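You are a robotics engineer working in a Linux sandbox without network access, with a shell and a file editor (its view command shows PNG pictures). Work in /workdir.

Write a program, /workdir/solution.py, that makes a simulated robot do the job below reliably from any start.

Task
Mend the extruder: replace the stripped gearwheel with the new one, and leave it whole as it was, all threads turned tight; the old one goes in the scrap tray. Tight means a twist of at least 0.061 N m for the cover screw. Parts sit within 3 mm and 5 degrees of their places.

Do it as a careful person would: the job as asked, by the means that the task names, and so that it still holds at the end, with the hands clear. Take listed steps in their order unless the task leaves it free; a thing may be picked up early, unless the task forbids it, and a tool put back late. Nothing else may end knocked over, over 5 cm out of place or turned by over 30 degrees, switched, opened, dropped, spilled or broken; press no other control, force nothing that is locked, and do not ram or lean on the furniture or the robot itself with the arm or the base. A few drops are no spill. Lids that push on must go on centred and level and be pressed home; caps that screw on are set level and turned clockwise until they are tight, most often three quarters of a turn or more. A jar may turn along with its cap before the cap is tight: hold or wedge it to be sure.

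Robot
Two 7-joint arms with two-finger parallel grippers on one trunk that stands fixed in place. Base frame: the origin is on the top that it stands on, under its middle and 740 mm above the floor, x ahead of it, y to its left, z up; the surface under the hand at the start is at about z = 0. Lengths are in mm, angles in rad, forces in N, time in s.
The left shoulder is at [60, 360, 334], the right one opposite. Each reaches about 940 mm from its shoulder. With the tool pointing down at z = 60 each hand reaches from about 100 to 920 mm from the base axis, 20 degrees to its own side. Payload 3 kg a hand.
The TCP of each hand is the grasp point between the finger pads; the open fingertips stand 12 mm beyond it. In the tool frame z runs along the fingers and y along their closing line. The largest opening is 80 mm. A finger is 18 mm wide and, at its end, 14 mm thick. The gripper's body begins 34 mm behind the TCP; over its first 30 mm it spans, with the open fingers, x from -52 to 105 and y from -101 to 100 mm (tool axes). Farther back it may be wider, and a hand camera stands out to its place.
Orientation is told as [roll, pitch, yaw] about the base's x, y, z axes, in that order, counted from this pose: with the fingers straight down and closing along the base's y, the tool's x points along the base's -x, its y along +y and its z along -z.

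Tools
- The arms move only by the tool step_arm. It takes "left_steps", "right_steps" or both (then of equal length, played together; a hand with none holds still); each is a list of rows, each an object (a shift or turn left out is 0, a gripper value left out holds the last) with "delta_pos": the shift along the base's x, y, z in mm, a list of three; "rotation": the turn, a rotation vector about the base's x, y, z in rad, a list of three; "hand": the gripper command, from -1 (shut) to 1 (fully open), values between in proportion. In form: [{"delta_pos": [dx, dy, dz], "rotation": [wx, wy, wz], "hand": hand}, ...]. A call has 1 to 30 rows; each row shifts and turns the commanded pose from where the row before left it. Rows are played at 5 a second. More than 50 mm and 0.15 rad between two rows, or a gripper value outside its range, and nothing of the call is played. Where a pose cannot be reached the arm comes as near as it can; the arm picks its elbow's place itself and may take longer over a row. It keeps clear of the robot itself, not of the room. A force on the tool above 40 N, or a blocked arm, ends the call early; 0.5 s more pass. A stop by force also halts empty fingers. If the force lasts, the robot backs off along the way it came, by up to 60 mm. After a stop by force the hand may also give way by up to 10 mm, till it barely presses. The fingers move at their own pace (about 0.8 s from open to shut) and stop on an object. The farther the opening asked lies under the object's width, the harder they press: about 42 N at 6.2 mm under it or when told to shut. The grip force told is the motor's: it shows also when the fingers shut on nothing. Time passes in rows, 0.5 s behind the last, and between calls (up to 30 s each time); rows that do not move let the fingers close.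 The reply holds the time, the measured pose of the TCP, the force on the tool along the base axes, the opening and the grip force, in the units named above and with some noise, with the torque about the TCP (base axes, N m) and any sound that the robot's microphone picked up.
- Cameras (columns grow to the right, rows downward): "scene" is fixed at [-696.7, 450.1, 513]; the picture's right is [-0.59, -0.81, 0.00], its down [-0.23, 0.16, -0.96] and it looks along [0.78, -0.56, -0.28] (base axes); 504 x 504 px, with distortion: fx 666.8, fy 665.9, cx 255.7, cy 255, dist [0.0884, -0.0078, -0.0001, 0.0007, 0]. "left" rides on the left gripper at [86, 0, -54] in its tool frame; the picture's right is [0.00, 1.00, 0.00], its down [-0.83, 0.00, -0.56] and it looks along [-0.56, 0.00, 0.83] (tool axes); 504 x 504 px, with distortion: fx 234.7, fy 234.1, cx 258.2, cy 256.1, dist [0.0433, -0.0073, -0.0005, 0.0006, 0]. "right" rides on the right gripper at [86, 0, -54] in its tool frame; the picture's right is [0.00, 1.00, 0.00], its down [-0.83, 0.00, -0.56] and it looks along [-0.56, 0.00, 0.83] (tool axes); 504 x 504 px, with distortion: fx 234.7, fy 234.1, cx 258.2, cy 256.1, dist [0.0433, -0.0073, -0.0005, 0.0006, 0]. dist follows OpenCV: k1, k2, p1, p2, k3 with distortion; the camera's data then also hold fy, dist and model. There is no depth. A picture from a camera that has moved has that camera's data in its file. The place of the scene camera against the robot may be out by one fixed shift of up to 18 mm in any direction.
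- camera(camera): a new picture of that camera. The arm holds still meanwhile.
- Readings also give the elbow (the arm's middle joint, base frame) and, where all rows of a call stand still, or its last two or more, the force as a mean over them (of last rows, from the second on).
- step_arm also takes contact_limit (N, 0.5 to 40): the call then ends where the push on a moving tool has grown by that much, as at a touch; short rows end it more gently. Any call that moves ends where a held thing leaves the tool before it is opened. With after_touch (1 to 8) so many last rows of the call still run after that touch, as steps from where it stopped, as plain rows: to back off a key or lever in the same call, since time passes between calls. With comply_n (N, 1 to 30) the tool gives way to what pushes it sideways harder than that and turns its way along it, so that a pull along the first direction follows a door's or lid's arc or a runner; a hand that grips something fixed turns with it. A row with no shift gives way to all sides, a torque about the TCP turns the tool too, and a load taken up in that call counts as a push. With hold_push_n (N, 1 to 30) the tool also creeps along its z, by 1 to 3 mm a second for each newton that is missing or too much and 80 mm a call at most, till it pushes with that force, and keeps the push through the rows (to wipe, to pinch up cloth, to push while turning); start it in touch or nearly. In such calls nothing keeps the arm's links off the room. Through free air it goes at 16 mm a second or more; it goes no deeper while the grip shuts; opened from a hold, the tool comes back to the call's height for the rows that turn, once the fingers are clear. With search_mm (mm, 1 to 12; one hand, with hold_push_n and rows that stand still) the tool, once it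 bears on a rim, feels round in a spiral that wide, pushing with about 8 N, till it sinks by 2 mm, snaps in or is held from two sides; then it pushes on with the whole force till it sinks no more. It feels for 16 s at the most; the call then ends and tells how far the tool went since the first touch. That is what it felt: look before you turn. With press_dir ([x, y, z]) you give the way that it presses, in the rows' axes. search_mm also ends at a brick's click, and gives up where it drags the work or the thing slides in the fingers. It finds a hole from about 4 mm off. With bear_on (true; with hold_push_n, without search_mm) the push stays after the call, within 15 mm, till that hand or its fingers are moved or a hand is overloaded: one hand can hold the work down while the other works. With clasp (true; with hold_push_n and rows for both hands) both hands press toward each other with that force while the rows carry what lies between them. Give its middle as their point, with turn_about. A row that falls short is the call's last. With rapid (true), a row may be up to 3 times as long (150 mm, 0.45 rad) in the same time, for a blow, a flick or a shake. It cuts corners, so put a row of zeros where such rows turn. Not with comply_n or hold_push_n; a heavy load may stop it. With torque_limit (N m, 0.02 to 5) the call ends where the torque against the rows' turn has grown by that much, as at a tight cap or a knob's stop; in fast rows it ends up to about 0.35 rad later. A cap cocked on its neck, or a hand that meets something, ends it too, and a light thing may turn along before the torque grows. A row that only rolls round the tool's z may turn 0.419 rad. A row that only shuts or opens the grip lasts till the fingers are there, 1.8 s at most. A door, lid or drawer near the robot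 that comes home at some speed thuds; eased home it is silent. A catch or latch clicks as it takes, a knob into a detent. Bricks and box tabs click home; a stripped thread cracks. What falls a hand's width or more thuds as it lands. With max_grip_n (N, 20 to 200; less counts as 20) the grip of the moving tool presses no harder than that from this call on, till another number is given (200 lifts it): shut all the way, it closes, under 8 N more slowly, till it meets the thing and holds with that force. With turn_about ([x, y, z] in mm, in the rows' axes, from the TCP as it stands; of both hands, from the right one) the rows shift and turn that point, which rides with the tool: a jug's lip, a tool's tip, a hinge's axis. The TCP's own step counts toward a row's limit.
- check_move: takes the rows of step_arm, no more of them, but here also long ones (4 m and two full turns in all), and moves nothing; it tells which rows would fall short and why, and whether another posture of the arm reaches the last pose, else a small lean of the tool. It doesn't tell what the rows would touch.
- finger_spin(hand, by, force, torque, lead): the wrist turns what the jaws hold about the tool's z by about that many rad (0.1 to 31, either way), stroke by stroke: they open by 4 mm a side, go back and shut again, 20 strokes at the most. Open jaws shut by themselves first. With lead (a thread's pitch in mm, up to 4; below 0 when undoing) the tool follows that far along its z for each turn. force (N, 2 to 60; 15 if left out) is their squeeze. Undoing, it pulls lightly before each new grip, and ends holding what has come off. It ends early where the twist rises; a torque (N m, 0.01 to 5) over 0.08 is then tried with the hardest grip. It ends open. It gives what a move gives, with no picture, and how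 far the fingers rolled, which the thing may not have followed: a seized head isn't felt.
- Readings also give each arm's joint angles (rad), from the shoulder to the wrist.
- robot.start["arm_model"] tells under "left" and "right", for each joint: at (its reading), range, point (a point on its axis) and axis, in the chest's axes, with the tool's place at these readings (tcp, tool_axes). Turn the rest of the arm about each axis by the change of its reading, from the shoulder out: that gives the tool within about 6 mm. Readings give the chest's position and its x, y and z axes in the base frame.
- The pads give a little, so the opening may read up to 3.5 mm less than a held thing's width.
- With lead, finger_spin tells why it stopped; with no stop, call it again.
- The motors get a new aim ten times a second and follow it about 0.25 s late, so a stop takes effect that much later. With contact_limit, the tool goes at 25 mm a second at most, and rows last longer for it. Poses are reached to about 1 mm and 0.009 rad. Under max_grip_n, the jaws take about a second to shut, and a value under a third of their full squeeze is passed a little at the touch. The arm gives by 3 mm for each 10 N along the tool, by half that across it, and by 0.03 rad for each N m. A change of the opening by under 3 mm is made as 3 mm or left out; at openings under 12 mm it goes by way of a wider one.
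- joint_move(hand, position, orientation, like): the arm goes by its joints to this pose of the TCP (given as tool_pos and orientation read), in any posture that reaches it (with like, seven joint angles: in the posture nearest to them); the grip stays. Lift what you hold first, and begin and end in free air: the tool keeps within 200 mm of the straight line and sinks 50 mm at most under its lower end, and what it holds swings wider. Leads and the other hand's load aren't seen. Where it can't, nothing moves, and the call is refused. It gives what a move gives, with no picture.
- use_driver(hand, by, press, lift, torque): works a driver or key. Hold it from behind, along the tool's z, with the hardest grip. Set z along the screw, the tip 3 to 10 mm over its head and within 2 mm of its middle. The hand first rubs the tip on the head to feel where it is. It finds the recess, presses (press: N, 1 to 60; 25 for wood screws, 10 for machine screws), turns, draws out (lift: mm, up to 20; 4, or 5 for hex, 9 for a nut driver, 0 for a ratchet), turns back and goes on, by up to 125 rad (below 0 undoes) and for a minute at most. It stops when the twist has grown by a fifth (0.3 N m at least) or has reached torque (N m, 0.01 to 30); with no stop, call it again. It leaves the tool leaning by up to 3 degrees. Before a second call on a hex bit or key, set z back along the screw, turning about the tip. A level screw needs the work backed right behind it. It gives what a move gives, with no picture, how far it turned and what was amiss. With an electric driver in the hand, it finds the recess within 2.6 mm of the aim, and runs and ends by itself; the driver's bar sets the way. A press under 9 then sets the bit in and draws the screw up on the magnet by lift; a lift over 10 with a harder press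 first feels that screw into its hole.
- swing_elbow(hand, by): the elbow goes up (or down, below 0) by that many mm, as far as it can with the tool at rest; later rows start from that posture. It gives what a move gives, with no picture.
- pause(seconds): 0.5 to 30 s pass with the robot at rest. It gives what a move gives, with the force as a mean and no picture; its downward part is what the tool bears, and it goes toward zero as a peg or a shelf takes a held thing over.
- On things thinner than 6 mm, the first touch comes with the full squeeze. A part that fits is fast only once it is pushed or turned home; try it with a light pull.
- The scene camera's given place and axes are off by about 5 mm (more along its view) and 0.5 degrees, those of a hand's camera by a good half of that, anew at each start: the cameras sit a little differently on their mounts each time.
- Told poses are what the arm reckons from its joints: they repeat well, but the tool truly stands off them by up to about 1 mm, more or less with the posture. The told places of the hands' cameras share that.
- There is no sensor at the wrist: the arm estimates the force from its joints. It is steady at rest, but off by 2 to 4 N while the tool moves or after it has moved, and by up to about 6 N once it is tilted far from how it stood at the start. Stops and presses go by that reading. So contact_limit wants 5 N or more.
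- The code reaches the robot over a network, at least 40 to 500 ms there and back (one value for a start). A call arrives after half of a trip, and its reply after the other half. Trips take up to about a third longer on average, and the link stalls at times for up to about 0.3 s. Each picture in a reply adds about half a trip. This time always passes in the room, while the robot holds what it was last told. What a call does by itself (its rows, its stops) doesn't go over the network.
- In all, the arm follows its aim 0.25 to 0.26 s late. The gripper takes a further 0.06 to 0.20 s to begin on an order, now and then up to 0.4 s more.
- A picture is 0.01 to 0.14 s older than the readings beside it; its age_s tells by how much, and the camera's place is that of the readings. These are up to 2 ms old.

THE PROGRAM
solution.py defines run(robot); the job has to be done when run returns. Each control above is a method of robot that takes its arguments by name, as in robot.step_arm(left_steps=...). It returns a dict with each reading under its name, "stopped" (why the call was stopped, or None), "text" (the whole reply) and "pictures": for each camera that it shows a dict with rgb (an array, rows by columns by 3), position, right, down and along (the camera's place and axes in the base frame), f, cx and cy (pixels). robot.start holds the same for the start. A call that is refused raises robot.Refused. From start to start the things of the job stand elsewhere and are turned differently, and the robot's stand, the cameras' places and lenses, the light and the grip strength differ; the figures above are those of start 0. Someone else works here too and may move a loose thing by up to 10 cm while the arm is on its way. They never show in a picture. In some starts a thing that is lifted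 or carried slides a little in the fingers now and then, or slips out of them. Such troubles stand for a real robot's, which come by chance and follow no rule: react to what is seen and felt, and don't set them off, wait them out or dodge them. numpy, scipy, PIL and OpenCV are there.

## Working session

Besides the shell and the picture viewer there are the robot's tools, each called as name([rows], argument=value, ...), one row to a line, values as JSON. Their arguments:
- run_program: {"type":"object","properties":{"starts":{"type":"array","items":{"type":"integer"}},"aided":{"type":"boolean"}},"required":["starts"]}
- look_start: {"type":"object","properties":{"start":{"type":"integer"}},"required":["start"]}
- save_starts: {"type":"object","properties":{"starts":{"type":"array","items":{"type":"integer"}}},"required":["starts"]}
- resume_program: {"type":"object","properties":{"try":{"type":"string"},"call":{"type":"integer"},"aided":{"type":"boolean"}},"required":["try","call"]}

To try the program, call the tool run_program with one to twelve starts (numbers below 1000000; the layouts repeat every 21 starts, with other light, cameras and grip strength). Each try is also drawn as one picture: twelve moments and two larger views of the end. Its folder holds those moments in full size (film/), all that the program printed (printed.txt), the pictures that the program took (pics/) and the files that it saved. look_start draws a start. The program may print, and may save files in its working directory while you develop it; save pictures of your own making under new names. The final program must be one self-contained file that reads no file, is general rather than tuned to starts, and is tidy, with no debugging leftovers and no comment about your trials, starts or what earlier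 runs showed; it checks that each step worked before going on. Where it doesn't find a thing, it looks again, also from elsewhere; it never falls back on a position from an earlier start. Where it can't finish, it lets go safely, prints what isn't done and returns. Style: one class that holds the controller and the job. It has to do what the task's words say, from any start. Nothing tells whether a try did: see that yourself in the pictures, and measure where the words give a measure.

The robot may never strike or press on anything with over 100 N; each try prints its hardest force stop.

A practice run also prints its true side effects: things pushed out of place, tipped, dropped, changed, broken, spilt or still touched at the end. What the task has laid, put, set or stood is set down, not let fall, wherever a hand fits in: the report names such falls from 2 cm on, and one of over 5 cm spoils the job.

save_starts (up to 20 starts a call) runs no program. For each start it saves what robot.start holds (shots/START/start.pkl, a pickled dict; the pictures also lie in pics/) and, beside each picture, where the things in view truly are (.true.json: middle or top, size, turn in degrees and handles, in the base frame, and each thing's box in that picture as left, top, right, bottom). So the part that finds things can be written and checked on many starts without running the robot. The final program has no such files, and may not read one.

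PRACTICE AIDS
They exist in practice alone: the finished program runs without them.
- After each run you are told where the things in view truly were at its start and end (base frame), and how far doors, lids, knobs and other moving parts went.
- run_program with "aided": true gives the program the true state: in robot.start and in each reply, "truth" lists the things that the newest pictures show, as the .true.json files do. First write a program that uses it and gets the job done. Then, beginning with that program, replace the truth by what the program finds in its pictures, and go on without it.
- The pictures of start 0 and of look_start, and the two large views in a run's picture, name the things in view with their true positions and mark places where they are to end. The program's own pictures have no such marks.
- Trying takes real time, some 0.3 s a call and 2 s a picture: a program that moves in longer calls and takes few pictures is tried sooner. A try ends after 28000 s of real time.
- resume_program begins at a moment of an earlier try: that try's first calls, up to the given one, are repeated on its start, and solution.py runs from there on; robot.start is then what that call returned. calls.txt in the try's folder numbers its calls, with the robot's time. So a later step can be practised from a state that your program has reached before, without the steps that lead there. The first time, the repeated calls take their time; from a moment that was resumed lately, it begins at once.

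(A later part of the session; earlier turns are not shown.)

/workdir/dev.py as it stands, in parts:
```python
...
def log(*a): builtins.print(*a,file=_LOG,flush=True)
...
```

run_program(starts=[6,21,1,2], aided=true)

```text
start 6: the program ran to its end; ended at 696 s after 382 calls; force stops 0; side effects: none; picture: runs/028_start6/film.png
truly, at the start (base frame, mm): gearwheel middle [318.0, -357.0, 16.0], turned 18.0 degrees; extruder cover middle [253.0, -205.0, 70.0], turned -90.0 degrees; cover screw middle [253.0, -178.0, 75.0], turned -90.0 degrees; cover screw middle [253.0, -232.0, 75.0], turned -90.0 degrees; stripped gearwheel middle [253.0, -210.0, 62.0], turned -90.0 degrees; scrap top [248.0, -55.0, 4.0], turned -90.0 degrees; red hex driver middle [270.0, -441.0, 78.0], turned -88.0 degrees; blue hex driver middle [363.0, 90.0, 83.0], turned -90.0 degrees; extruder leaflet middle [478.0, -230.0, 133.0], turned -84.0 degrees; tool stand middle [235.0, -396.0, 23.0], turned -88.0 degrees; purple knob middle [225.0, -551.0, 10.0], turned -75.0 degrees; fan grille middle [258.0, 105.0, 16.0], turned -90.0 degrees; scrap tray middle [248.0, -55.0, 13.0], turned -90.0 degrees; front cowl middle [345.0, 205.0, 15.0], turned -90.0 degrees; extruder body middle [253.0, -205.0, 37.0], turned -90.0 degrees; print head leaflet middle [532.0, 335.0, 133.0], turned -90.0 degrees
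truly, at the end (base frame, mm): gearwheel middle [363.0, -164.0, 14.0], turned 12.0 degrees; extruder cover middle [109.0, -198.0, 8.0], turned -89.0 degrees; cover screw middle [108.0, -171.0, 13.0], turned 42.0 degrees; cover screw middle [109.0, -225.0, 13.0], turned 38.0 degrees; stripped gearwheel middle [248.0, -54.0, 20.0], turned -68.0 degrees; scrap top [248.0, -55.0, 4.0], turned -90.0 degrees; extruder body middle [254.0, -204.0, 37.0], turned -90.0 degrees; extruder leaflet middle [478.0, -230.0, 133.0], turned -84.0 degrees; scrap tray middle [248.0, -55.0, 13.0], turned -90.0 degrees; tool stand middle [235.0, -396.0, 23.0], turned -88.0 degrees; red hex driver middle [270.0, -441.0, 78.0], turned -88.0 degrees; blue hex driver middle [363.0, 90.0, 83.0], turned -90.0 degrees; fan grille middle [258.0, 105.0, 16.0], turned -90.0 degrees; cowl screw middle [253.0, 179.0, 17.0], turned -90.0 degrees; front cowl middle [345.0, 205.0, 15.0], turned -90.0 degrees
truly, parts that move: brown mailer left inner wall turns from 90 (shut) to 0 (open) degrees: 0 at the start, 0 to 0 on the way, 0 at the end; brown mailer left back ear turns from 90 (shut) to 0 (open) degrees: 0 at the start, 0 to 0 on the way, 0 at the end; brown mailer left wall top turns from 90 (shut) to 0 (open) degrees: 0 at the start, 0 to 0 on the way, 0 at the end; brown mailer left lid wing turns from 90 (shut) to 0 (open) degrees: 0 at the start, 0 to 0 on the way, 0 at the end; brown mailer lid turns from 90 (shut) to 0 (open) degrees: -0 at the start, -0 to -0 on the way, -0 at the end; brown mailer tuck flap turns from 90 (shut) to 0 (open) degrees: -0 at the start, -0 to -0 on the way, -0 at the end; brown mailer left outer wall turns from 90 (shut) to 0 (open) degrees: 0 at the start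, 0 to 0 on the way, 0 at the end; brown mailer back wall turns from 90 (shut) to 0 (open) degrees: -0 at the start, -0 to -0 on the way, -0 at the end

start 21: the program ran to its end; ended at 85 s after 50 calls; force stops 0; side effects: none; picture: runs/028_start21/film.png
truly, at the start (base frame, mm): gearwheel middle [137.0, -228.0, 16.0], turned -177.0 degrees; extruder cover middle [253.0, -305.0, 70.0], turned -90.0 degrees; cover screw middle [253.0, -332.0, 75.0], turned -90.0 degrees; stripped gearwheel middle [253.0, -310.0, 62.0], turned -90.0 degrees; scrap top [248.0, -155.0, 4.0], turned -90.0 degrees; blue hex driver middle [363.0, -10.0, 83.0], turned -90.0 degrees; extruder leaflet middle [467.0, -303.0, 133.0], turned -84.0 degrees; purple knob middle [225.0, -651.0, 10.0], turned -75.0 degrees; tool stand middle [163.0, -477.0, 23.0], turned -78.0 degrees; brown mailer left lid wing middle [276.0, -752.0, 2.0], turned to 0.0 degrees (shut 90.0, open 0.0); extruder body middle [253.0, -305.0, 37.0], turned -90.0 degrees; print head leaflet middle [532.0, 235.0, 133.0], turned -90.0 degrees; brown mailer left back ear middle [185.0, -738.0, 2.0], turned to 0.0 degrees (shut 90.0, open 0.0); mailer leaflet middle [554.0, -860.0, 133.0], turned -90.0 degrees; brown mailer left inner wall middle [95.0, -668.0, 2.0], turned to 0.0 degrees (shut 90.0, open 0.0); front cowl middle [345.0, 105.0, 15.0], turned -90.0 degrees
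truly, at the end (base frame, mm): gearwheel middle [137.0, -228.0, 16.0], turned -177.0 degrees; extruder cover middle [253.0, -305.0, 70.0], turned -90.0 degrees; cover screw middle [253.0, -278.0, 75.0], turned -90.0 degrees; cover screw middle [253.0, -332.0, 75.0], turned -90.0 degrees; stripped gearwheel middle [253.0, -310.0, 62.0], turned -90.0 degrees; scrap top [248.0, -155.0, 4.0], turned -90.0 degrees; extruder body middle [253.0, -305.0, 37.0], turned -90.0 degrees; scrap tray middle [248.0, -155.0, 13.0], turned -90.0 degrees; extruder leaflet middle [467.0, -303.0, 133.0], turned -84.0 degrees; tool stand middle [163.0, -477.0, 23.0], turned -78.0 degrees; blue hex driver middle [363.0, -10.0, 83.0], turned -90.0 degrees; fan grille middle [258.0, 5.0, 16.0], turned -90.0 degrees; cowl screw middle [253.0, 79.0, 17.0], turned -90.0 degrees; purple knob middle [225.0, -651.0, 10.0], turned -75.0 degrees; front cowl middle [345.0, 105.0, 15.0], turned -90.0 degrees; cowl screw middle [253.0, 121.0, 17.0], turned -90.0 degrees
truly, parts that move: brown mailer left lid wing turns from 90 (shut) to 0 (open) degrees: 0 at the start, 0 to 0 on the way, 0 at the end; brown mailer left back ear turns from 90 (shut) to 0 (open) degrees: 0 at the start, 0 to 0 on the way, 0 at the end; brown mailer left inner wall turns from 90 (shut) to 0 (open) degrees: 0 at the start, 0 to 0 on the way, 0 at the end; brown mailer left wall top turns from 90 (shut) to 0 (open) degrees: 0 at the start, 0 to 0 on the way, 0 at the end

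start 1: the program ran to its end; ended at 896 s after 547 calls; force stops 0; side effects: none; picture: runs/028_start1/film.png
truly, at the start (base frame, mm): gearwheel middle [337.0, -282.0, 16.0], turned -37.0 degrees; extruder cover middle [253.0, -155.0, 70.0], turned -90.0 degrees; cover screw middle [253.0, -128.0, 75.0], turned -90.0 degrees; cover screw middle [253.0, -182.0, 75.0], turned -90.0 degrees; stripped gearwheel middle [253.0, -160.0, 62.0], turned -90.0 degrees; red hex driver middle [237.0, -366.0, 78.0], turned -105.0 degrees; extruder leaflet middle [476.0, -183.0, 133.0], turned -88.0 degrees; purple knob middle [225.0, -501.0, 10.0], turned -75.0 degrees; tool stand middle [217.0, -313.0, 23.0], turned -105.0 degrees; brown mailer left lid wing middle [276.0, -602.0, 2.0], turned to 0.0 degrees (shut 90.0, open 0.0); brown mailer left back ear middle [184.0, -588.0, 2.0], turned to 0.0 degrees (shut 90.0, open 0.0); extruder body middle [253.0, -155.0, 37.0], turned -90.0 degrees; brown mailer left outer wall middle [95.0, -582.0, 2.0], turned to 0.0 degrees (shut 90.0, open 0.0); mailer leaflet middle [554.0, -710.0, 133.0], turned -90.0 degrees; brown mailer tuck flap middle [360.0, -710.0, 2.0], turned to -0.0 degrees (shut 90.0, open 0.0); brown mailer lid middle [275.0, -710.0, 2.0], turned to -0.0 degrees (shut 90.0, open 0.0)
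truly, at the end (base frame, mm): gearwheel middle [253.0, -162.0, 62.0], turned -103.0 degrees; extruder cover middle [253.0, -157.0, 70.0], turned -94.0 degrees; cover screw middle [255.0, -130.0, 75.0], turned 127.0 degrees; cover screw middle [251.0, -184.0, 75.0], turned 131.0 degrees; stripped gearwheel middle [248.0, -6.0, 20.0], turned 123.0 degrees; scrap top [248.0, -5.0, 4.0], turned -90.0 degrees; extruder body middle [253.0, -157.0, 37.0], turned -94.0 degrees; scrap tray middle [248.0, -5.0, 13.0], turned -90.0 degrees; tool stand middle [217.0, -313.0, 23.0], turned -105.0 degrees; red hex driver middle [237.0, -366.0, 78.0], turned -105.0 degrees; extruder leaflet middle [476.0, -183.0, 133.0], turned -88.0 degrees; purple knob middle [225.0, -501.0, 10.0], turned -75.0 degrees; brown mailer right inner wall middle [95.0, -902.0, 2.0], turned to 0.0 degrees (shut 90.0, open 0.0); brown mailer right wall top middle [95.0, -870.0, 2.0], turned to 0.0 degrees (shut 90.0, open 0.0); brown mailer left inner wall middle [95.0, -518.0, 2.0], turned to 0.0 degrees (shut 90.0, open 0.0); brown mailer right front ear middle [6.0, -832.0, 2.0], turned to -0.0 degrees (shut 90.0, open 0.0)
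truly, parts that move: brown mailer left lid wing turns from 90 (shut) to 0 (open) degrees: 0 at the start, 0 to 0 on the way, 0 at the end; brown mailer left back ear turns from 90 (shut) to 0 (open) degrees: 0 at the start, 0 to 0 on the way, 0 at the end; brown mailer left outer wall turns from 90 (shut) to 0 (open) degrees: 0 at the start, 0 to 0 on the way, 0 at the end; brown mailer tuck flap turns from 90 (shut) to 0 (open) degrees: -0 at the start, -0 to -0 on the way, -0 at the end; brown mailer lid turns from 90 (shut) to 0 (open) degrees: -0 at the start, -0 to -0 on the way, -0 at the end; brown mailer left inner wall turns from 90 (shut) to 0 (open) degrees: 0 at the start, 0 to 0 on the way, 0 at the end; brown mailer left wall top turns from 90 (shut) to 0 (open) degrees: 0 at the start, 0 to 0 on the way, 0 at the end; brown mailer left front ear turns from 90 (shut) to 0 (open) degrees: -0 at the start, -0 to -0 on the way, -0 at the end

start 2: the program ran to its end; ended at 245 s after 179 calls; force stops 0; side effects: none; picture: runs/028_start2/film.png
truly, at the start (base frame, mm): gearwheel middle [339.0, -247.0, 16.0], turned 176.0 degrees; extruder cover middle [253.0, -405.0, 70.0], turned -90.0 degrees; cover screw middle [253.0, -378.0, 75.0], turned -90.0 degrees; cover screw middle [253.0, -432.0, 75.0], turned -90.0 degrees; stripped gearwheel middle [253.0, -410.0, 62.0], turned -90.0 degrees; scrap top [248.0, -255.0, 4.0], turned -90.0 degrees; extruder leaflet middle [475.0, -424.0, 133.0], turned -92.0 degrees; red hex driver middle [204.0, -612.0, 78.0], turned -70.0 degrees; extruder body middle [253.0, -405.0, 37.0], turned -90.0 degrees; blue hex driver middle [363.0, -110.0, 83.0], turned -90.0 degrees; print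 head leaflet middle [532.0, 135.0, 133.0], turned -90.0 degrees; tool stand middle [157.0, -580.0, 23.0], turned -70.0 degrees; scrap tray middle [248.0, -255.0, 13.0], turned -90.0 degrees; front cowl middle [346.0, 5.0, 15.0], turned -90.0 degrees; purple knob middle [225.0, -751.0, 10.0], turned -75.0 degrees
truly, at the end (base frame, mm): gearwheel middle [339.0, -247.0, 16.0], turned 176.0 degrees; extruder cover middle [254.0, -388.0, 70.0], turned -90.0 degrees; cover screw middle [254.0, -362.0, 80.0], turned 22.0 degrees; cover screw middle [254.0, -415.0, 75.0], turned -90.0 degrees; stripped gearwheel middle [254.0, -393.0, 62.0], turned -90.0 degrees; scrap top [248.0, -255.0, 4.0], turned -90.0 degrees; extruder body middle [254.0, -388.0, 37.0], turned -90.0 degrees; scrap tray middle [248.0, -255.0, 13.0], turned -90.0 degrees; extruder leaflet middle [475.0, -424.0, 133.0], turned -92.0 degrees; red hex driver middle [204.0, -612.0, 78.0], turned -70.0 degrees; tool stand middle [157.0, -580.0, 23.0], turned -70.0 degrees; purple knob middle [225.0, -751.0, 10.0], turned -75.0 degrees; brown mailer left inner wall middle [95.0, -768.0, 2.0], turned to 0.0 degrees (shut 90.0, open 0.0)
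truly, parts that move: brown mailer left inner wall turns from 90 (shut) to 0 (open) degrees: 0 at the start, 0 to 0 on the way, 0 at the end
```

```bash
cd /workdir; cat > v.sh <<'EOF'
#!/bin/bash
# v.sh run from-pattern [to-pattern] : compact log view
sed -n "/$2/,${3:+/$3/}${3:-\$}p" runs/$1/log.txt 2>/dev/null | head -0
if [ -z "$3" ]; then sed -n "/$2/,\$p" runs/$1/log.txt; else sed -n "/$2/,/$3/p" runs/$1/log.txt; fi | grep -v -E "^ +File|\^\^|~~~|try: |^ *approach  = \[|around |raise Runtime|Traceback" | sed -e 's/\[0.0,0.0,\(-\?[0-9.]*\)\]/\1/g; s/^ *//; s/ call [0-9]*//; s/  */ /g; s/-0\.0\b/0/g; s/\b0\.0\b/0/g' | cut -c1-${W:-170}
EOF
chmod +x v.sh; ./v.sh 028_start1 '> fit_new_gear'
```

```text
> fit_new_gear t=339.9 
pic34 t=349.0 [248.9,-147.2,109.8,-4.19,0] w=37.1 scr[105,-159,13]y135t0 scr[158,-160,13]y129t0
fit = (<[253.1,-155.7,78.3] -89.7> [0.74]) 
> find_gear t=349.0 (new gearwheel)
pic35 t=352.0 [315.6,-245.9,74.0,-4.18,0.6] w=37.1 scr[105,-159,13]y135t0 scr[158,-160,13]y129t0
pic36 t=354.7 [327.5,-275.6,68.8,-3.79,0] w=37.1 scr[105,-159,13]y135t0 scr[158,-160,13]y129t0
fit_gear = (<[336.3,-281.6,-0.5] [0,1.3,-55.8]> 2.21) cpu 7
brownness = 0.03037193 
> grip_gear t=354.7 
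pic37 t=373.8 [337.0,-281.8,41.9,-0.29,0] w=37.1 scr[105,-159,13]y135t0 scr[158,-160,13]y129t0
fit_gear = (<[337.1,-281.9,-0.5] [0,1.3,-55.8]> 2.05) 
fit_gear = (<[336.5,-281.7,0] [0,1.3,-55.8]> 2.12) 
lower ([336.61,-281.91,20.47,-0.3,0]) = -0.17 
hold = True 
pic38 t=378.7 [336.4,-282.6,20.8,-0.29,0] w=23.4 scr[105,-159,13]y135t0 scr[158,-160,13]y129t0
fit_gear = (<[337.5,-283.1,0.1] [0,1.4,163.6]> 2.00) 
sight_held_gear = [-0.96,9.71,-0.03] 
grip_gear = True cpu 6
> insert_gear t=382.1 
pic39 t=391.3 [252.9,-161.3,104.6,-4.37,-0.01] w=23.4 new[253,-161,99]y89t1 scr[105,-159,13]y135t0 scr[158,-160,13]y129t0
fit = (<[253.5,-156.6,78.3] -89.4> [0.37]) 
insert_gear = False 
> set_aside t=391.3 
pic40 t=401.7 [335.7,-54.2,45.1,0.02,-0.02] w=23.4 new[336,-54,40]y-20t1 scr[105,-159,13]y135t0 scr[158,-160,13]y129t0
fit_gear = (<[337.8,-54.6,23.4] [0,1.6,-179.1]> 2.03) 
sight_held_gear = [-1.58,10.7,-0.01] 
! t=407.6 step_arm {'stopped': "stopped in row 14 (left hand): touch"} [335.5, -55.4, 21.1] [0.1, 0.2, 1.4]
lower ([335.73,-54.3,20.84,0.01,-0.02] 8 12) = 0.26 
set_aside = <[335.7,-55.4,0.3] [0,0,1.4]> 
pic41 t=413.0 [279.9,-173.9,101.4,-0.59,0.4] w=36.8 new[336,-55,16]y-20t0 scr[105,-159,13]y135t0 scr[158,-160,13]y129t0
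fit = (<[253.6,-156.0,78.3] -89.8> [0.92]) 
> find_gear t=413.0 (new gearwheel)
pic42 t=416.9 [317.8,-93.3,74.9,-1.99,0.59] w=36.8 scr[105,-159,13]y135t0 scr[158,-160,13]y129t0
pic43 t=419.8 [328.1,-62.3,69.7,-2.39,0] w=36.8 scr[105,-159,13]y135t0 scr[158,-160,13]y129t0
fit_gear = (<[335.1,-56.2,0.4] [0,2.3,10.2]> 2.09) cpu 7
brownness = 0.021500744 
> grip_gear t=419.8 
pic44 t=434.9 [335.4,-56.2,42.6,-0.19,0] w=36.8 scr[105,-159,13]y135t0 scr[158,-160,13]y129t0
fit_gear = (<[334.6,-55.9,0.4] [0,2.3,10.2]> 1.73) 
fit_gear = (<[335.0,-56.3,0.1] [0,2.3,10.2]> 1.92) 
lower ([335.48,-56.2,20.56,-0.2,0]) = -0.16 
hold = True 
pic45 t=440.2 [335.3,-56.1,20.4,-0.19,-0.01] w=24.5 new[336,-56,16]y-20t1 scr[105,-159,13]y135t0 scr[158,-160,13]y129t0
fit_gear = (<[338.0,-57.1,-0.5] [0,1.9,169.4]> 2.19) 
sight_held_gear = [-2.39,9.88,-0.03] 
grip_gear = True cpu 5
> insert_gear t=443.4 
pic46 t=453.2 [253.4,-162.1,104.4,-4.67,-0.04] w=24.5 new[253,-161,99]y83t2 scr[105,-159,13]y135t0 scr[158,-160,13]y129t0
fit = (<[253.2,-156.2,78.3] -89.7> [0.34]) 
insert_gear = False 
> set_aside t=453.2 
pic47 t=463.6 [335.4,-53.5,44.8,0.02,-0.04] w=24.5 new[336,-53,39]y-8t2 scr[105,-159,13]y135t0 scr[158,-160,13]y129t0
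fit_gear = (<[338.7,-53.9,23.3] [0,3.6,177.2]> 2.09) 
sight_held_gear = [-2.21,10.67,-0.02] 
! t=469.3 step_arm {'stopped': "stopped in row 16 (left hand): touch"} [335.7, -54.0, 20.5] [0.4, 0.7, 1.9]
lower ([335.38,-53.64,20.34,0.02,-0.04] 8 12) = 0.16 
set_aside = <[336.2,-54.3,0.2] [-0.2,0.1,1.4]> 
pic48 t=474.7 [280.1,-174.1,101.5,-0.59,0.4] w=37.4 new[337,-54,16]y-8t0 scr[105,-159,13]y135t0 scr[158,-160,13]y129t0
fit = (<[253.6,-156.1,78.3] -89.9> [0.93]) 
> find_gear t=474.7 (new gearwheel)
pic49 t=478.7 [319.0,-92.0,74.4,-1.98,0.6] w=37.4 scr[105,-159,13]y135t0 scr[158,-160,13]y129t0
pic50 t=481.4 [328.6,-61.8,69.0,-2.38,0] w=37.4 scr[105,-159,13]y135t0 scr[158,-160,13]y129t0
fit_gear = (<[336.3,-54.9,-0.8] [0,1.1,54.2]> 2.16) cpu 6
brownness = 0.027684344 
> grip_gear t=481.4 
pic51 t=496.4 [336.4,-55.5,41.5,-0.09,0] w=37.4 scr[105,-159,13]y135t0 scr[158,-160,13]y129t0
fit_gear = (<[338.0,-54.3,-0.8] [0,1.1,54.2]> 2.11) 
fit_gear = (<[336.7,-54.5,0.2] [0,1.1,54.2]> 1.91) 
lower ([336.87,-54.35,20.71,-0.1,0]) = -0.11 
hold = True 
pic52 t=502.0 [336.9,-54.8,20.6,-0.09,0] w=24.1 new[337,-55,16]y-8t0 scr[105,-159,13]y135t0 scr[158,-160,13]y129t0
fit_gear = (<[337.3,-55.0,0.1] [0,1.0,174.9]> 1.99) 
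sight_held_gear = [-0.18,9.51,-0.02] 
grip_gear = True cpu 6
> insert_gear t=505.4 
pic53 t=510.1 [253.4,-161.1,104.3,-1.67,-0.01] w=23.4 new[253,-161,98]y-99t1 scr[105,-159,13]y135t0 scr[158,-160,13]y129t0
fit = (<[253.5,-155.8,78.3] -90.2> [0.88]) 
pic54 t=510.1 [253.4,-161.1,104.3,-1.67,-0.01] w=23.4 new[254,-161,98]y-99t1 scr[105,-159,13]y135t0 scr[158,-160,13]y129t0
fit_gear = (<[253.6,-163.2,82.5] [0,2.4,88.4]> 1.99) 
sight_held_gear = [-1.49,10.8,-0.03] 
> feel_home t=511.8 
! t=515.6 step_arm {'stopped': "stopped in row 7 (left hand): touch"} [253.6, -160.7, 72.9] [1.1, 0.7, -1.5]
lower ([253.4,-160.72,66.39,-1.67,-0.01] 2 11) = 6.51 
! t=519.5 step_arm {'stopped': "stopped in row 7 (left hand): touch"} [253.5, -162.3, 74.3] [1.4, -0.7, 0.6]
lower ([253.3,-161.71,66.39,-1.67,-0.01] 2 11) = 7.91 
! t=524.3 step_arm {'stopped': "stopped in row 13 (left hand): touch"} [253.5, -160.4, 67.2] [0.2, 1.7, 1.0]
lower ([253.3,-159.7,66.39,-1.67,-0.01] 2 11) = 0.81 
! t=526.2 step_arm {'stopped': "stopped in row 6 (left hand): touch"} [253.4, -160.5, 67.2] [1.2, 1.1, 0.3]
feel_home = True 
insert_gear = True 
pic55 t=531.0 [252.4,-187.8,101.1,-1.58,0.4] w=36.8 new[253,-160,62]y-98t0 scr[105,-159,13]y135t0 scr[158,-160,13]y129t0
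fit = (<[253.2,-156.3,78.3] -89.9> [0.92]) 
> find_gear t=531.0 (new gearwheel)
pic56 t=532.8 [252.3,-202.0,90.1,-1.59,0.6] w=36.8 scr[105,-159,13]y135t0 scr[158,-160,13]y129t0
pic57 t=535.1 [253.2,-171.5,116.0,-1.59,0] w=36.8 scr[105,-159,13]y135t0 scr[158,-160,13]y129t0
fit_gear = (<[252.9,-161.9,46.3] [0,1.9,71.7]> 1.82) cpu 6
brownness = 0.02159204 
> put_on_cover t=535.1 
pic58 t=543.2 [252.3,-188.6,101.3,-1.58,0.39] w=36.8 scr[105,-159,13]y135t0 scr[158,-160,13]y129t0
fit = (<[253.4,-157.0,78.3] -89.9> [0.92]) 
joint_move t=545.0 [0.794, -0.304, -2.361]
pic59 t=547.4 [130.4,-185.6,70.3,-1.58,0.2] w=36.8 scr[105,-159,13]y135t0 scr[158,-160,13]y129t0
fit = (<[131.3,-160.5,15.3] -0.4> [0.97]) 
> grip_cover t=547.4 
pic60 t=553.1 [130.8,-160.6,41.4,0.01,0.1] w=55.6 scr[105,-159,13]y135t0 scr[158,-160,13]y129t0
fit = (<[131.8,-160.1,15.3] -0.6> [0.83]) 
lower ([131.81,-160.11,15.64,-0.01,0.1]) = -0.64 
hold = True 
grip_cover = True 
pic61 t=563.3 [252.8,-157.2,106.6,-1.54,0.1] w=39.5 cov[253,-157,99]y-88t0 scr[252,-130,104]y47t0 scr[253,-184,104]y41t0
fit = (<[252.8,-157.5,106.7] [-0.4,-0.1,-88.4]> [0.73]) 
> feel_home t=564.2 
! t=568.4 step_arm {'stopped': "stopped in row 10 (left hand): touch"} [253.6, -156.9, 80.7] [1.1, 1.4, 1.6]
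lower ([253.4,-156.66,78.22,-1.56,0.1] 2 9) = 2.48 
! t=569.9 step_arm {'stopped': "stopped in row 5 (left hand): touch"} [253.6, -156.8, 80.6] [1.1, 1.3, 2.0]
! t=574.7 step_arm {'stopped': "stopped in row 11 (left hand): touch"} [253.5, -156.3, 78.1] [1.0, 1.9, 0.9]
lower ([252.99,-155.87,78.22,-1.56,0.1] 2 9) = -0.12 
! t=576.3 step_arm {'stopped': "stopped in row 5 (left hand): touch"} [253.5, -156.4, 78.0] [0.8, 2.7, 0.6]
feel_home = True 
> tighten_screws t=578.8 
> turn_screw t=578.8 (0 -6.50)
pic62 t=585.2 [253.7,-130.4,114.1,0.66,0] w=16.4 new[254,-160,62]y-98t0 cov[254,-155,70]y-89t0 scr[253,-128,80]y31t0 scr[254,-182,80]y37t0 bod[254,-155,37]y-89t0
fit = (<[253.3,-156.1,78.3] -88.9> [0.83]) 
lower ([252.73,-129.1,96.7,0.65,0]) = 0.50 
[6.6 0.01][7.0 -0.05][6.3 0.04][6.3 0][6.3 0.03][6.3 -0.11][6.3 0.03][6.3 -0.06] approach = [254.6,-156.17,137.26,-3.2,-0.2] 
pic63 t=661.7 [254.9,-157.0,136.7,-3.18,-0.2] w=16.1 new[254,-161,62]y-99t0 cov[253,-156,70]y-91t0 scr[254,-129,75]y133t0 scr[253,-183,80]y36t0 bod[254,-156,37]y-90t0
fit = (<[253.3,-156.7,78.3] -90.9> [0.81]) 
screw_lifts = [0,4.3] 
> turn_screw t=661.7 (1 -6.50)
pic64 t=667.7 [253.0,-183.8,113.9,-0.63,0] w=16.1
fit = (<[253.3,-156.5,78.3] -90.6> [0.82]) 
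lower ([252.99,-183.49,96.7,-0.65,0]) = -0.20 
[6.3 -0.1][6.3 -0.11][6.3 0.08][6.3 -0.08][6.3 0.04][6.6 -0.06][6.3 -0.04][7.0 0.01][6.6 0.05][6.6 -0.03][6.3 0.03][6.3 -0.01][6.3 -0.05][6.6 0.01][6.6 0][6.3 -0.02][6.3 
pic65 t=798.9 [255.0,-157.1,137.7,-3.18,-0.2] w=16.4 new[253,-161,62]y-101t0 cov[253,-156,70]y-93t0 scr[254,-129,75]y131t0 scr[252,-183,75]y136t0 bod[253,-156,37]y-92t0
fit = (<[252.6,-157.3,78.3] -92.4> [0.82]) 
screw_lifts = [-0.1,-0.2] 
> turn_screw t=798.9 (1 -2.50)
pic66 t=804.8 [251.4,-184.4,114.4,-0.68,0] w=16.4
fit = (<[252.6,-156.9,78.3] -92.2> [0.86]) 
lower ([251.57,-183.86,92.3,-0.7,0]) = 0.20 
[6.3 0.18][6.3 0.09][6.3 -0.09][6.3 0.02][6.3 0.05][6.3 -0.06][6.3 -0.03][6.3 -0.04][6.3 0.07] > turn_screw t=856.4 (0 -2.50)
pic67 t=863.3 [253.6,-129.9,113.9,0.66,0] w=16.1 new[252,-162,62]y-102t0 cov[252,-157,70]y-93t0 scr[254,-130,75]y130t0 scr[251,-184,75]y132t0 bod[252,-157,37]y-93t0
fit = (<[252.0,-157.7,78.3] -93.2> [0.87]) 
lower ([253.54,-130.73,92.3,0.65,0]) = -0.10 
[6.3 -0.07][6.3 -0.03][6.3 -0.1] approach = [253.38,-157.77,137.26,-3.2,-0.2] 
pic68 t=895.8 [252.7,-158.0,137.2,-3.19,-0.2] w=16.1 new[253,-162,62]y-103t0 cov[253,-157,70]y-94t0 scr[255,-130,75]y127t0 scr[251,-184,75]y131t0 bod[253,-157,37]y-94t0
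fit = (<[253.0,-157.7,78.3] -94.2> [0.79]) 
screw_lifts = [0,-0.2] 
mount [-1.35 3. -0.81 0.15 0.11 -0.39]
END 547 895.8
```

```bash
cd /workdir; sed -i 's/if k==.scr.: k+=.*$/if k=="scr": k+=str(sum(u["name"]==t["name"] and (u["centre"][0]+2*u["centre"][1]<t["centre"][0]+2*t["centre"][1]) for u in T))/' dev.py; ./v.sh 028_start21 '> take_off' | tail -32 | cut -c1-210; echo; W=230 ./v.sh 028_start2 'shift_extruder' | grep -v "^fit\|^lower" | tail -42
```

```text
> shift_extruder t=65.8 ([253.38,-388.77,78.3])
> grip_cover t=65.8 
approach = None 
pic15 t=85.4 [253.5,-404.9,103.9,-3.14,0] w=80.0
hold = True 
grip_cover = True 
pic16 t=100.2 [242.6,-369.9,132.7,-4.2,0.2] w=80.0 cov[254,-389,70]y-90t0 scr[254,-362,75]y-90t0 scr[254,-416,75]y-90t0 old[254,-393,62]y-90t0 bod[254,-389,37]y-90t0
> take_off_cover t=100.2 
> turn_screw t=100.2 (0 7.10)
! t=101.9 check_move {'left hand would fall short': "row 3, 4, 13 (row 3: the arm would meet the robot's body; short by 19.0 mm and 0 rad; no clear posture reaches the last pose from here; it does with the tool turned b
! t=101.9 check_move {'left hand would fall short': "row 12 (row 12: the arm would meet the robot's body; short by 0 mm and 0.209 rad; no clear posture reaches the last pose from here; it does with the tool turned by [-
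! t=101.9 check_move {'left hand would fall short': "row 12 (row 12: the arm would meet the robot's body; short by 0 mm and 0.052 rad; no clear posture reaches the last pose from here; it does with the tool turned by [-
pic17 t=104.4 [254.5,-360.9,114.4,-4.25,0] w=15.5
[6.2 0.05][6.2 0.04][6.2 -0.01][6.2 -0.05][6.2 0.09][6.2 -0.12][6.2 0.06][6.2 -0.04][6.2 0.01][6.2 -0.15][6.2 -0.01][6.2 -0.07][6.2 -0.07][6.2 -0.01][6.2 -0.09][6.2 0.06][6.2 -0.07][6.2 0.09][6.2 0.07][6.2 0.09][6.2 0.17][6.2 -0.0
pic18 t=239.5 [255.9,-388.6,137.6,-3.19,-0.2] w=16.2 cov[254,-388,70]y-90t0 scr[254,-362,80]y22t0 scr[254,-415,75]y-90t0 bod[254,-388,37]y-90t0
screw_lifts = [4.5,0.2] 
> turn_screw t=239.5 (1 7.10)
! t=240.5 check_move {'left hand would fall short': 'row 9, 10, 11, 12, 13, 14, 15, 16, 17, 18, 19, 20, 21, 22, 23, 24, 25, 26, 27 (row 9: the arm would meet the other arm; short by 10.0 mm and 0.192 rad; no clear posture
! t=240.5 check_move {'left hand would fall short': 'row 8, 9, 10, 11, 12, 13, 14, 15, 16, 17, 18, 19, 20, 21, 22, 23, 24, 25, 26, 27 (row 8: the arm would meet the other arm; short by 8.0 mm and 0.122 rad; no clear postu
! t=240.5 check_move {'left hand would fall short': 'row 6, 7, 8, 9, 10, 11, 12, 13, 14, 15, 16, 17, 18, 19, 20, 21, 22, 23, 24, 25, 26 (row 6: the arm would meet the other arm; short by 4.0 mm and 0.052 rad; no clear pos
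! t=240.5 check_move {'left hand would fall short': 'row 7, 8, 9, 10, 11, 12, 13, 14, 15, 16, 17, 18, 19, 20, 21, 22, 23, 24, 25, 26 (row 7: the arm would meet the other arm; short by 6.0 mm and 0.07 rad; no clear posture
! t=240.5 check_move {'left hand would fall short': 'row 12, 13, 14, 15, 16, 17, 18, 19, 20, 21, 22, 23, 24, 25, 26 (row 12: the arm would meet the other arm; short by 12.0 mm and 0.017 rad; no clear posture reaches the l
! t=240.5 check_move {'left hand would fall short': 'row 6, 7, 8, 9, 10, 11, 12, 13, 14, 15, 16, 17, 18, 19, 20, 21, 22, 23, 24, 25 (row 6: the arm would meet the other arm; short by 9.0 mm and 0.157 rad; no clear posture
! t=240.5 check_move {'left hand would fall short': 'row 5, 6, 7, 8, 9, 10, 11, 12, 13, 14, 15, 16, 17, 18, 19, 20, 21, 22, 23, 24 (row 5: the arm would meet the other arm; short by 7.0 mm and 0.07 rad; no clear posture r
! t=240.5 check_move {'left hand would fall short': 'row 6, 7, 8, 9, 10, 11, 12, 13, 14, 15, 16, 17, 18, 19, 20, 21, 22, 23, 24 (row 6: the arm would meet the other arm; short by 10.0 mm and 0.105 rad; no clear posture re
! t=240.5 check_move {'left hand would fall short': 'row 5, 6, 7, 8, 9, 10, 11, 12, 13, 14, 15, 16, 17, 18, 19, 20, 21, 22 (row 5: the arm would meet the other arm; short by 10.0 mm and 0.14 rad; no clear posture reaches 
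! t=240.5 check_move {'left hand would fall short': 'row 3, 4, 5, 6, 7, 8, 9, 10, 11, 12, 13, 14, 15, 16, 17, 18, 19, 20 (row 3: the arm would meet the other arm; short by 7.0 mm and 0.105 rad; no clear posture reaches th
! t=240.5 check_move {'left hand would fall short': 'row 2, 3, 4, 5, 6, 7, 8, 9, 10, 11, 12, 13, 14, 15, 16, 17, 18 (row 2: the arm would meet the other arm; short by 6.0 mm and 0.07 rad; no clear posture reaches the last
! t=240.5 check_move {'left hand would fall short': 'row 2, 3, 4, 5, 6, 7, 8, 9, 10, 11, 12, 13, 14, 15, 16, 17, 18 (row 2: the arm would meet the other arm; short by 6.0 mm and 0.035 rad; no clear posture reaches the las
! t=240.5 check_move {'left hand would fall short': 'row 2, 3, 4, 5, 6, 7, 8, 9, 10, 11, 12, 13, 14, 15, 16, 17 (row 2: the arm would meet the other arm; short by 6.0 mm and 0.035 rad; no clear posture reaches the last po
! t=240.5 check_move {'left hand would fall short': 'row 2, 3, 4, 5, 6, 7, 8, 9, 10, 11, 12, 13, 14, 15, 16, 17 (row 2: the arm would meet the other arm; short by 5.0 mm and 0.035 rad; no clear posture reaches the last po
! t=240.5 check_move {'left hand would fall short': 'row 2, 3, 4, 5, 6, 7, 8, 9, 10, 11, 12, 13, 14, 15, 16 (row 2: the arm would meet the other arm; short by 5.0 mm and 0.052 rad; no clear posture reaches the last pose f
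self.take_off_cover()
self.undo_screws()
self.turn_screw(index, (SCREW_TRAVEL - self.lifts[index]) / PITCH + 1.6)
require(False, "a cover screw is out of reach")
RuntimeError: a cover screw is out of reach

mount [ 0.07 1.68 -1.69 0.24 0.16 0.11]
END 179 240.5
```

```bash
cd /workdir; ./v.sh 028_start6 '> fit_new_gear' | grep -v "^brown\|^hold" | sed 's/ scr\[[^ ]*//g' | cut -c1-150 | head -120
```

```text
> fit_new_gear t=362.3 
pic34 t=371.7 [249.0,-195.6,109.7,-4.19,0] w=36.7
fit = (<[254.4,-204.1,78.3] -89.7> [0.81]) 
> find_gear t=371.7 (new gearwheel)
pic35 t=375.6 [291.2,-325.1,43.0,-3.99,0.6] w=36.7 new[332,-294,14]y13t36
pic36 t=378.4 [313.1,-347.1,69.0,-4.2,0] w=36.7 new[333,-289,14]y13t35
fit_gear = (<[302.0,-371.8,16.3] [-180.0,85.6,-130.2]> 0.25) cpu 7
> survey t=378.4 
pic37 t=394.8 [289.8,-60.3,379.7,0.01,0.45] w=36.7 new[340,-260,14]y13t36
pic38 t=397.6 [300.3,-300.2,344.8,0,0.35] w=36.7 new[342,-255,14]y13t35
pic39 t=403.8 [260.3,-179.8,379.5,-3.09,0.36] w=36.7 new[344,-244,14]y13t35
gear_spots = ([338.0,-258.0,11.0] [272.0,-426.0,11.0] [248.0,-52.0,11.0] [304.0,-370.0,11.0] [304.0,-348.0,11.0] [198.0,-350.0,11.0] [252.0,-344.0,11.
pic40 t=410.2 [314.2,-291.8,43.3,-2.19,0.6] w=36.7 new[347,-233,14]y13t36
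pic41 t=413.5 [330.6,-264.6,69.0,-2.39,0] w=36.7 new[348,-227,14]y13t36
fit_gear = (<[340.5,-239.6,8.8] [0,89.1,-48.9]> 0.41) cpu 7
pic42 t=423.0 [307.3,-393.8,115.2,-2.39,-0.2] w=36.7 new[352,-210,14]y13t36
pic43 t=424.8 [315.5,-385.7,126.7,-2.39,-0.2] w=36.7 new[353,-207,14]y13t36
fit_gear = (<[278.3,-426.7,12.3] [0,32.6,-138.3]> 0.76) cpu 7
pic44 t=434.9 [253.5,-250.5,93.7,-1.59,0.6] w=36.7 new[358,-189,14]y13t36
pic45 t=437.8 [254.6,-207.9,120.0,-1.59,-0.19] w=36.7 new[359,-184,14]y13t36
fit_gear = (<[266.4,-218.0,65.4] [180.0,86.8,0.2]> 0.80) cpu 8
pic46 t=449.8 [246.6,-86.2,50.5,-1.59,0.4] w=36.7 new[363,-164,14]y12t36
pic47 t=452.3 [247.9,-62.4,69.0,-1.59,0] w=36.7
fit_gear = (<[247.7,-54.7,4.1] [0,1.4,29.6]> 2.01) cpu 6
pic48 t=464.2 [335.5,-357.1,50.3,0.41,0.4] w=36.7
pic49 t=466.4 [313.7,-366.0,69.1,0.41,0] w=36.7
fit_gear = (<[316.1,-376.7,20.4] [0,87.5,96.8]> 0.35) cpu 5
pic50 t=474.1 [335.3,-334.7,50.5,0.41,0.4] w=36.7
pic51 t=476.3 [313.5,-344.0,68.6,0.41,0] w=36.7
fit_gear = (<[300.3,-361.9,11.5] [0,89.9,124.3]> 0.28) cpu 6
pic52 t=485.8 [236.7,-333.8,117.7,0.41,0.6] w=36.7
pic53 t=488.1 [213.7,-343.7,140.5,0.41,0.4] w=36.7
fit_gear = (<[184.8,-345.0,20.1] [0,87.1,26.7]> 0.62) cpu 6
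pic54 t=497.5 [292.3,-336.0,43.1,0.21,0.6] w=36.7
pic55 t=502.0 [260.4,-350.5,68.9,-0.59,0] w=36.7
fit_gear = (<[250.3,-349.0,16.9] [180.0,53.4,162.1]> 1.06) cpu 6
> survey t=502.0 
pic56 t=511.5 [290.3,-60.6,379.6,0.01,0.45] w=36.7
pic57 t=514.3 [300.2,-300.3,344.6,0.01,0.35] w=36.7
pic58 t=520.6 [260.8,-179.9,379.3,-3.09,0.35] w=36.7
pic59 t=525.3 [289.9,-369.9,349.8,-1.59,0] w=36.7
pic60 t=529.3 [329.9,40.0,379.9,-0.78,0.3] w=36.7
gear_spots = ([362.0,-164.0,11.0] [252.0,-344.0,11.0] [302.0,-360.0,11.0] [248.0,-54.0,11.0] [304.0,-338.0,11.0] [326.0,-348.0,11.0] [324.0,-372.0,11.
pic61 t=537.5 [337.6,-198.1,74.1,-2.18,0.6] w=36.7
pic62 t=540.3 [338.1,-186.1,60.5,-2.39,0.4] w=36.7
fit_gear = (<[360.3,-173.1,2.4] [0,35.6,77.4]> 1.89) cpu 6
> grip_gear t=540.3 
approach = None 
grip_gear = False 
joint_move t=548.7 [0.354, -0.335, -1.902]
pic63 t=552.1 [236.0,-230.0,101.4,-2.18,0.4] w=36.7
fit = (<[254.3,-204.5,78.3] -89.9> [0.84]) 
> find_gear t=552.1 (new gearwheel)
pic64 t=555.6 [337.3,-200.3,74.2,-2.18,0.6] w=36.7
pic65 t=558.2 [338.3,-188.6,60.9,-2.38,0.4] w=36.7
fit_gear = (<[360.9,-173.4,2.1] [0,35.7,80.2]> 1.89) cpu 6
> grip_gear t=558.2 
approach = None 
grip_gear = False 
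pic66 t=569.3 [240.8,-233.8,101.5,-1.99,0.4] w=36.7
fit = (<[254.5,-204.4,78.3] -89.8> [0.89]) 
> find_gear t=569.3 (new gearwheel)
pic67 t=572.7 [337.7,-200.7,74.3,-2.18,0.6] w=36.7
pic68 t=575.4 [338.3,-189.2,60.2,-2.38,0.41] w=36.7
fit_gear = (<[361.0,-173.0,2.9] [0,35.7,79.4]> 1.91) cpu 5
> grip_gear t=575.4 
approach = None 
grip_gear = False 
pic69 t=585.1 [240.7,-233.7,101.6,-1.98,0.4] w=36.7
fit = (<[254.3,-204.8,78.3] -89.7> [0.9]) 
> find_gear t=585.1 (new gearwheel)
pic70 t=588.4 [338.0,-200.7,74.8,-2.18,0.6] w=36.7
pic71 t=591.1 [338.6,-188.8,61.3,-2.38,0.4] w=36.7
fit_gear = (<[360.9,-173.1,2.3] [0,35.0,79.1]> 1.95) cpu 6
> grip_gear t=591.1 
approach = None 
grip_gear = False 
pic72 t=601.7 [240.7,-234.4,101.8,-1.99,0.4] w=36.7
fit = (<[254.2,-204.6,78.3] -89.8> [0.9]) 
> find_gear t=601.7 (new gearwheel)
pic73 t=604.9 [337.4,-201.0,74.5,-2.18,0.6] w=36.7
pic74 t=607.6 [338.8,-188.7,60.2,-2.38,0.4] w=36.7
fit_gear = (<[360.9,-173.0,1.9] [0,35.1,78.7]> 2.01) cpu 6
> grip_gear t=607.6 
approach = None 
grip_gear = False 
pic75 t=618.6 [241.3,-234.1,102.0,-1.98,0.4] w=36.7
fit = (<[254.3,-204.8,78.3] -89.8> [0.9]) 
> find_gear t=618.6 (new gearwheel)
pic76 t=621.9 [337.4,-200.3,74.3,-2.18,0.6] w=36.7
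pic77 t=624.6 [338.6,-188.5,60.4,-2.38,0.4] w=36.7
fit_gear = (<[360.3,-172.7,1.9] [0,34.8,77.3]> 1.91) cpu 6
> grip_gear t=624.6 
approach = None 
grip_gear = False 
pic78 t=635.0 [240.9,-234.3,101.4,-1.99,0.4] w=36.7
fit = (<[254.2,-204.5,78.3] -89.7> [0.9]) 
> find_gear t=635.0 (new gearwheel)
pic79 t=638.1 [336.8,-199.8,73.8,-2.19,0.6] w=36.7
pic80 t=640.8 [338.4,-188.5,60.6,-2.39,0.4] w=36.7
fit_gear = (<[360.4,-173.1,2.1] [0,35.7,77.4]> 1.98) cpu 6
> grip_gear t=640.8 
approach = None 
grip_gear = False 
pic81 t=651.9 [240.7,-233.1,100.9,-1.99,0.4] w=36.7
fit = (<[254.2,-204.7,78.3] -89.7> [0.88]) 
> find_gear t=651.9 (new gearwheel)
pic82 t=655.7 [337.6,-200.1,74.4,-2.18,0.6] w=36.7
pic83 t=658.3 [338.1,-188.8,60.7,-2.38,0.4] w=36.7
fit_gear = (<[360.8,-173.3,1.8] [0,35.8,79.2]> 1.91) cpu 6
> grip_gear t=658.3 
approach = None 
grip_gear = False 
pic84 t=668.6 [240.6,-234.0,101.2,-1.98,0.4] w=36.7
fit = (<[254.4,-204.6,78.3] -89.7> [0.91]) 
> find_gear t=668.6 (new gearwheel)
pic85 t=671.7 [337.7,-201.1,73.9,-2.18,0.6] w=36.7
pic86 t=674.4 [338.5,-189.3,59.3,-2.38,0.4] w=36.7
fit_gear = (<[360.2,-173.1,2.2] [0,35.8,76.7]> 2.09) cpu 5
> grip_gear t=674.4 
```

```bash
cd /workdir && ls && wc -l src/*.py dev.py && cat build.sh v.sh
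```

```text
__pycache__
build.sh
cov.py
dev.py
e1.py
e10.py
e11.py
e12.py
e12.tmp
e13.py
e14.py
e15.py
e16.py
e17.py
e18.py
e19.py
e2.py
e20.py
e3.py
e4.py
e5.py
e6.py
e7.py
e8.py
e9.py
hand.py
kin.py
lib0.py
lib1.py
man.py
mk.sh
mont.py
off.py
old
pics
plot.py
runs
shots
solution.py
src
start0
tab.py
tmp
v.sh
   60 src/gear.py
   33 src/head.py
   25 src/init.py
  617 src/job.py
   75 src/motion.py
  164 src/plan.py
  116 src/shapes.py
   86 src/survey.py
   89 src/util.py
  126 src/vision.py
   76 dev.py
 1467 total
#!/bin/bash
# build.sh [extra files]: assembles solution.py
cd /workdir; F=""
for n in head util shapes init motion plan vision survey gear job tail; do [ -f src/$n.py ] && F="$F src/$n.py"; done
cat $F "$@" > solution.py; python3 -m py_compile solution.py && wc -l solution.py
#!/bin/bash
# v.sh run from-pattern [to-pattern] : compact log view
sed -n "/$2/,${3:+/$3/}${3:-\$}p" runs/$1/log.txt 2>/dev/null | head -0
if [ -z "$3" ]; then sed -n "/$2/,\$p" runs/$1/log.txt; else sed -n "/$2/,/$3/p" runs/$1/log.txt; fi | grep -v -E "^ +File|\^\^|~~~|try: |^ *approach  = \[|around |raise Runtime|Traceback" | sed -e 's/\[0.0,0.0,\(-\?[0-9.]*\)\]/\1/g; s/^ *//; s/ call [0-9]*//; s/  */ /g; s/-0\.0\b/0/g; s/\b0\.0\b/0/g' | cut -c1-${W:-170}
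```

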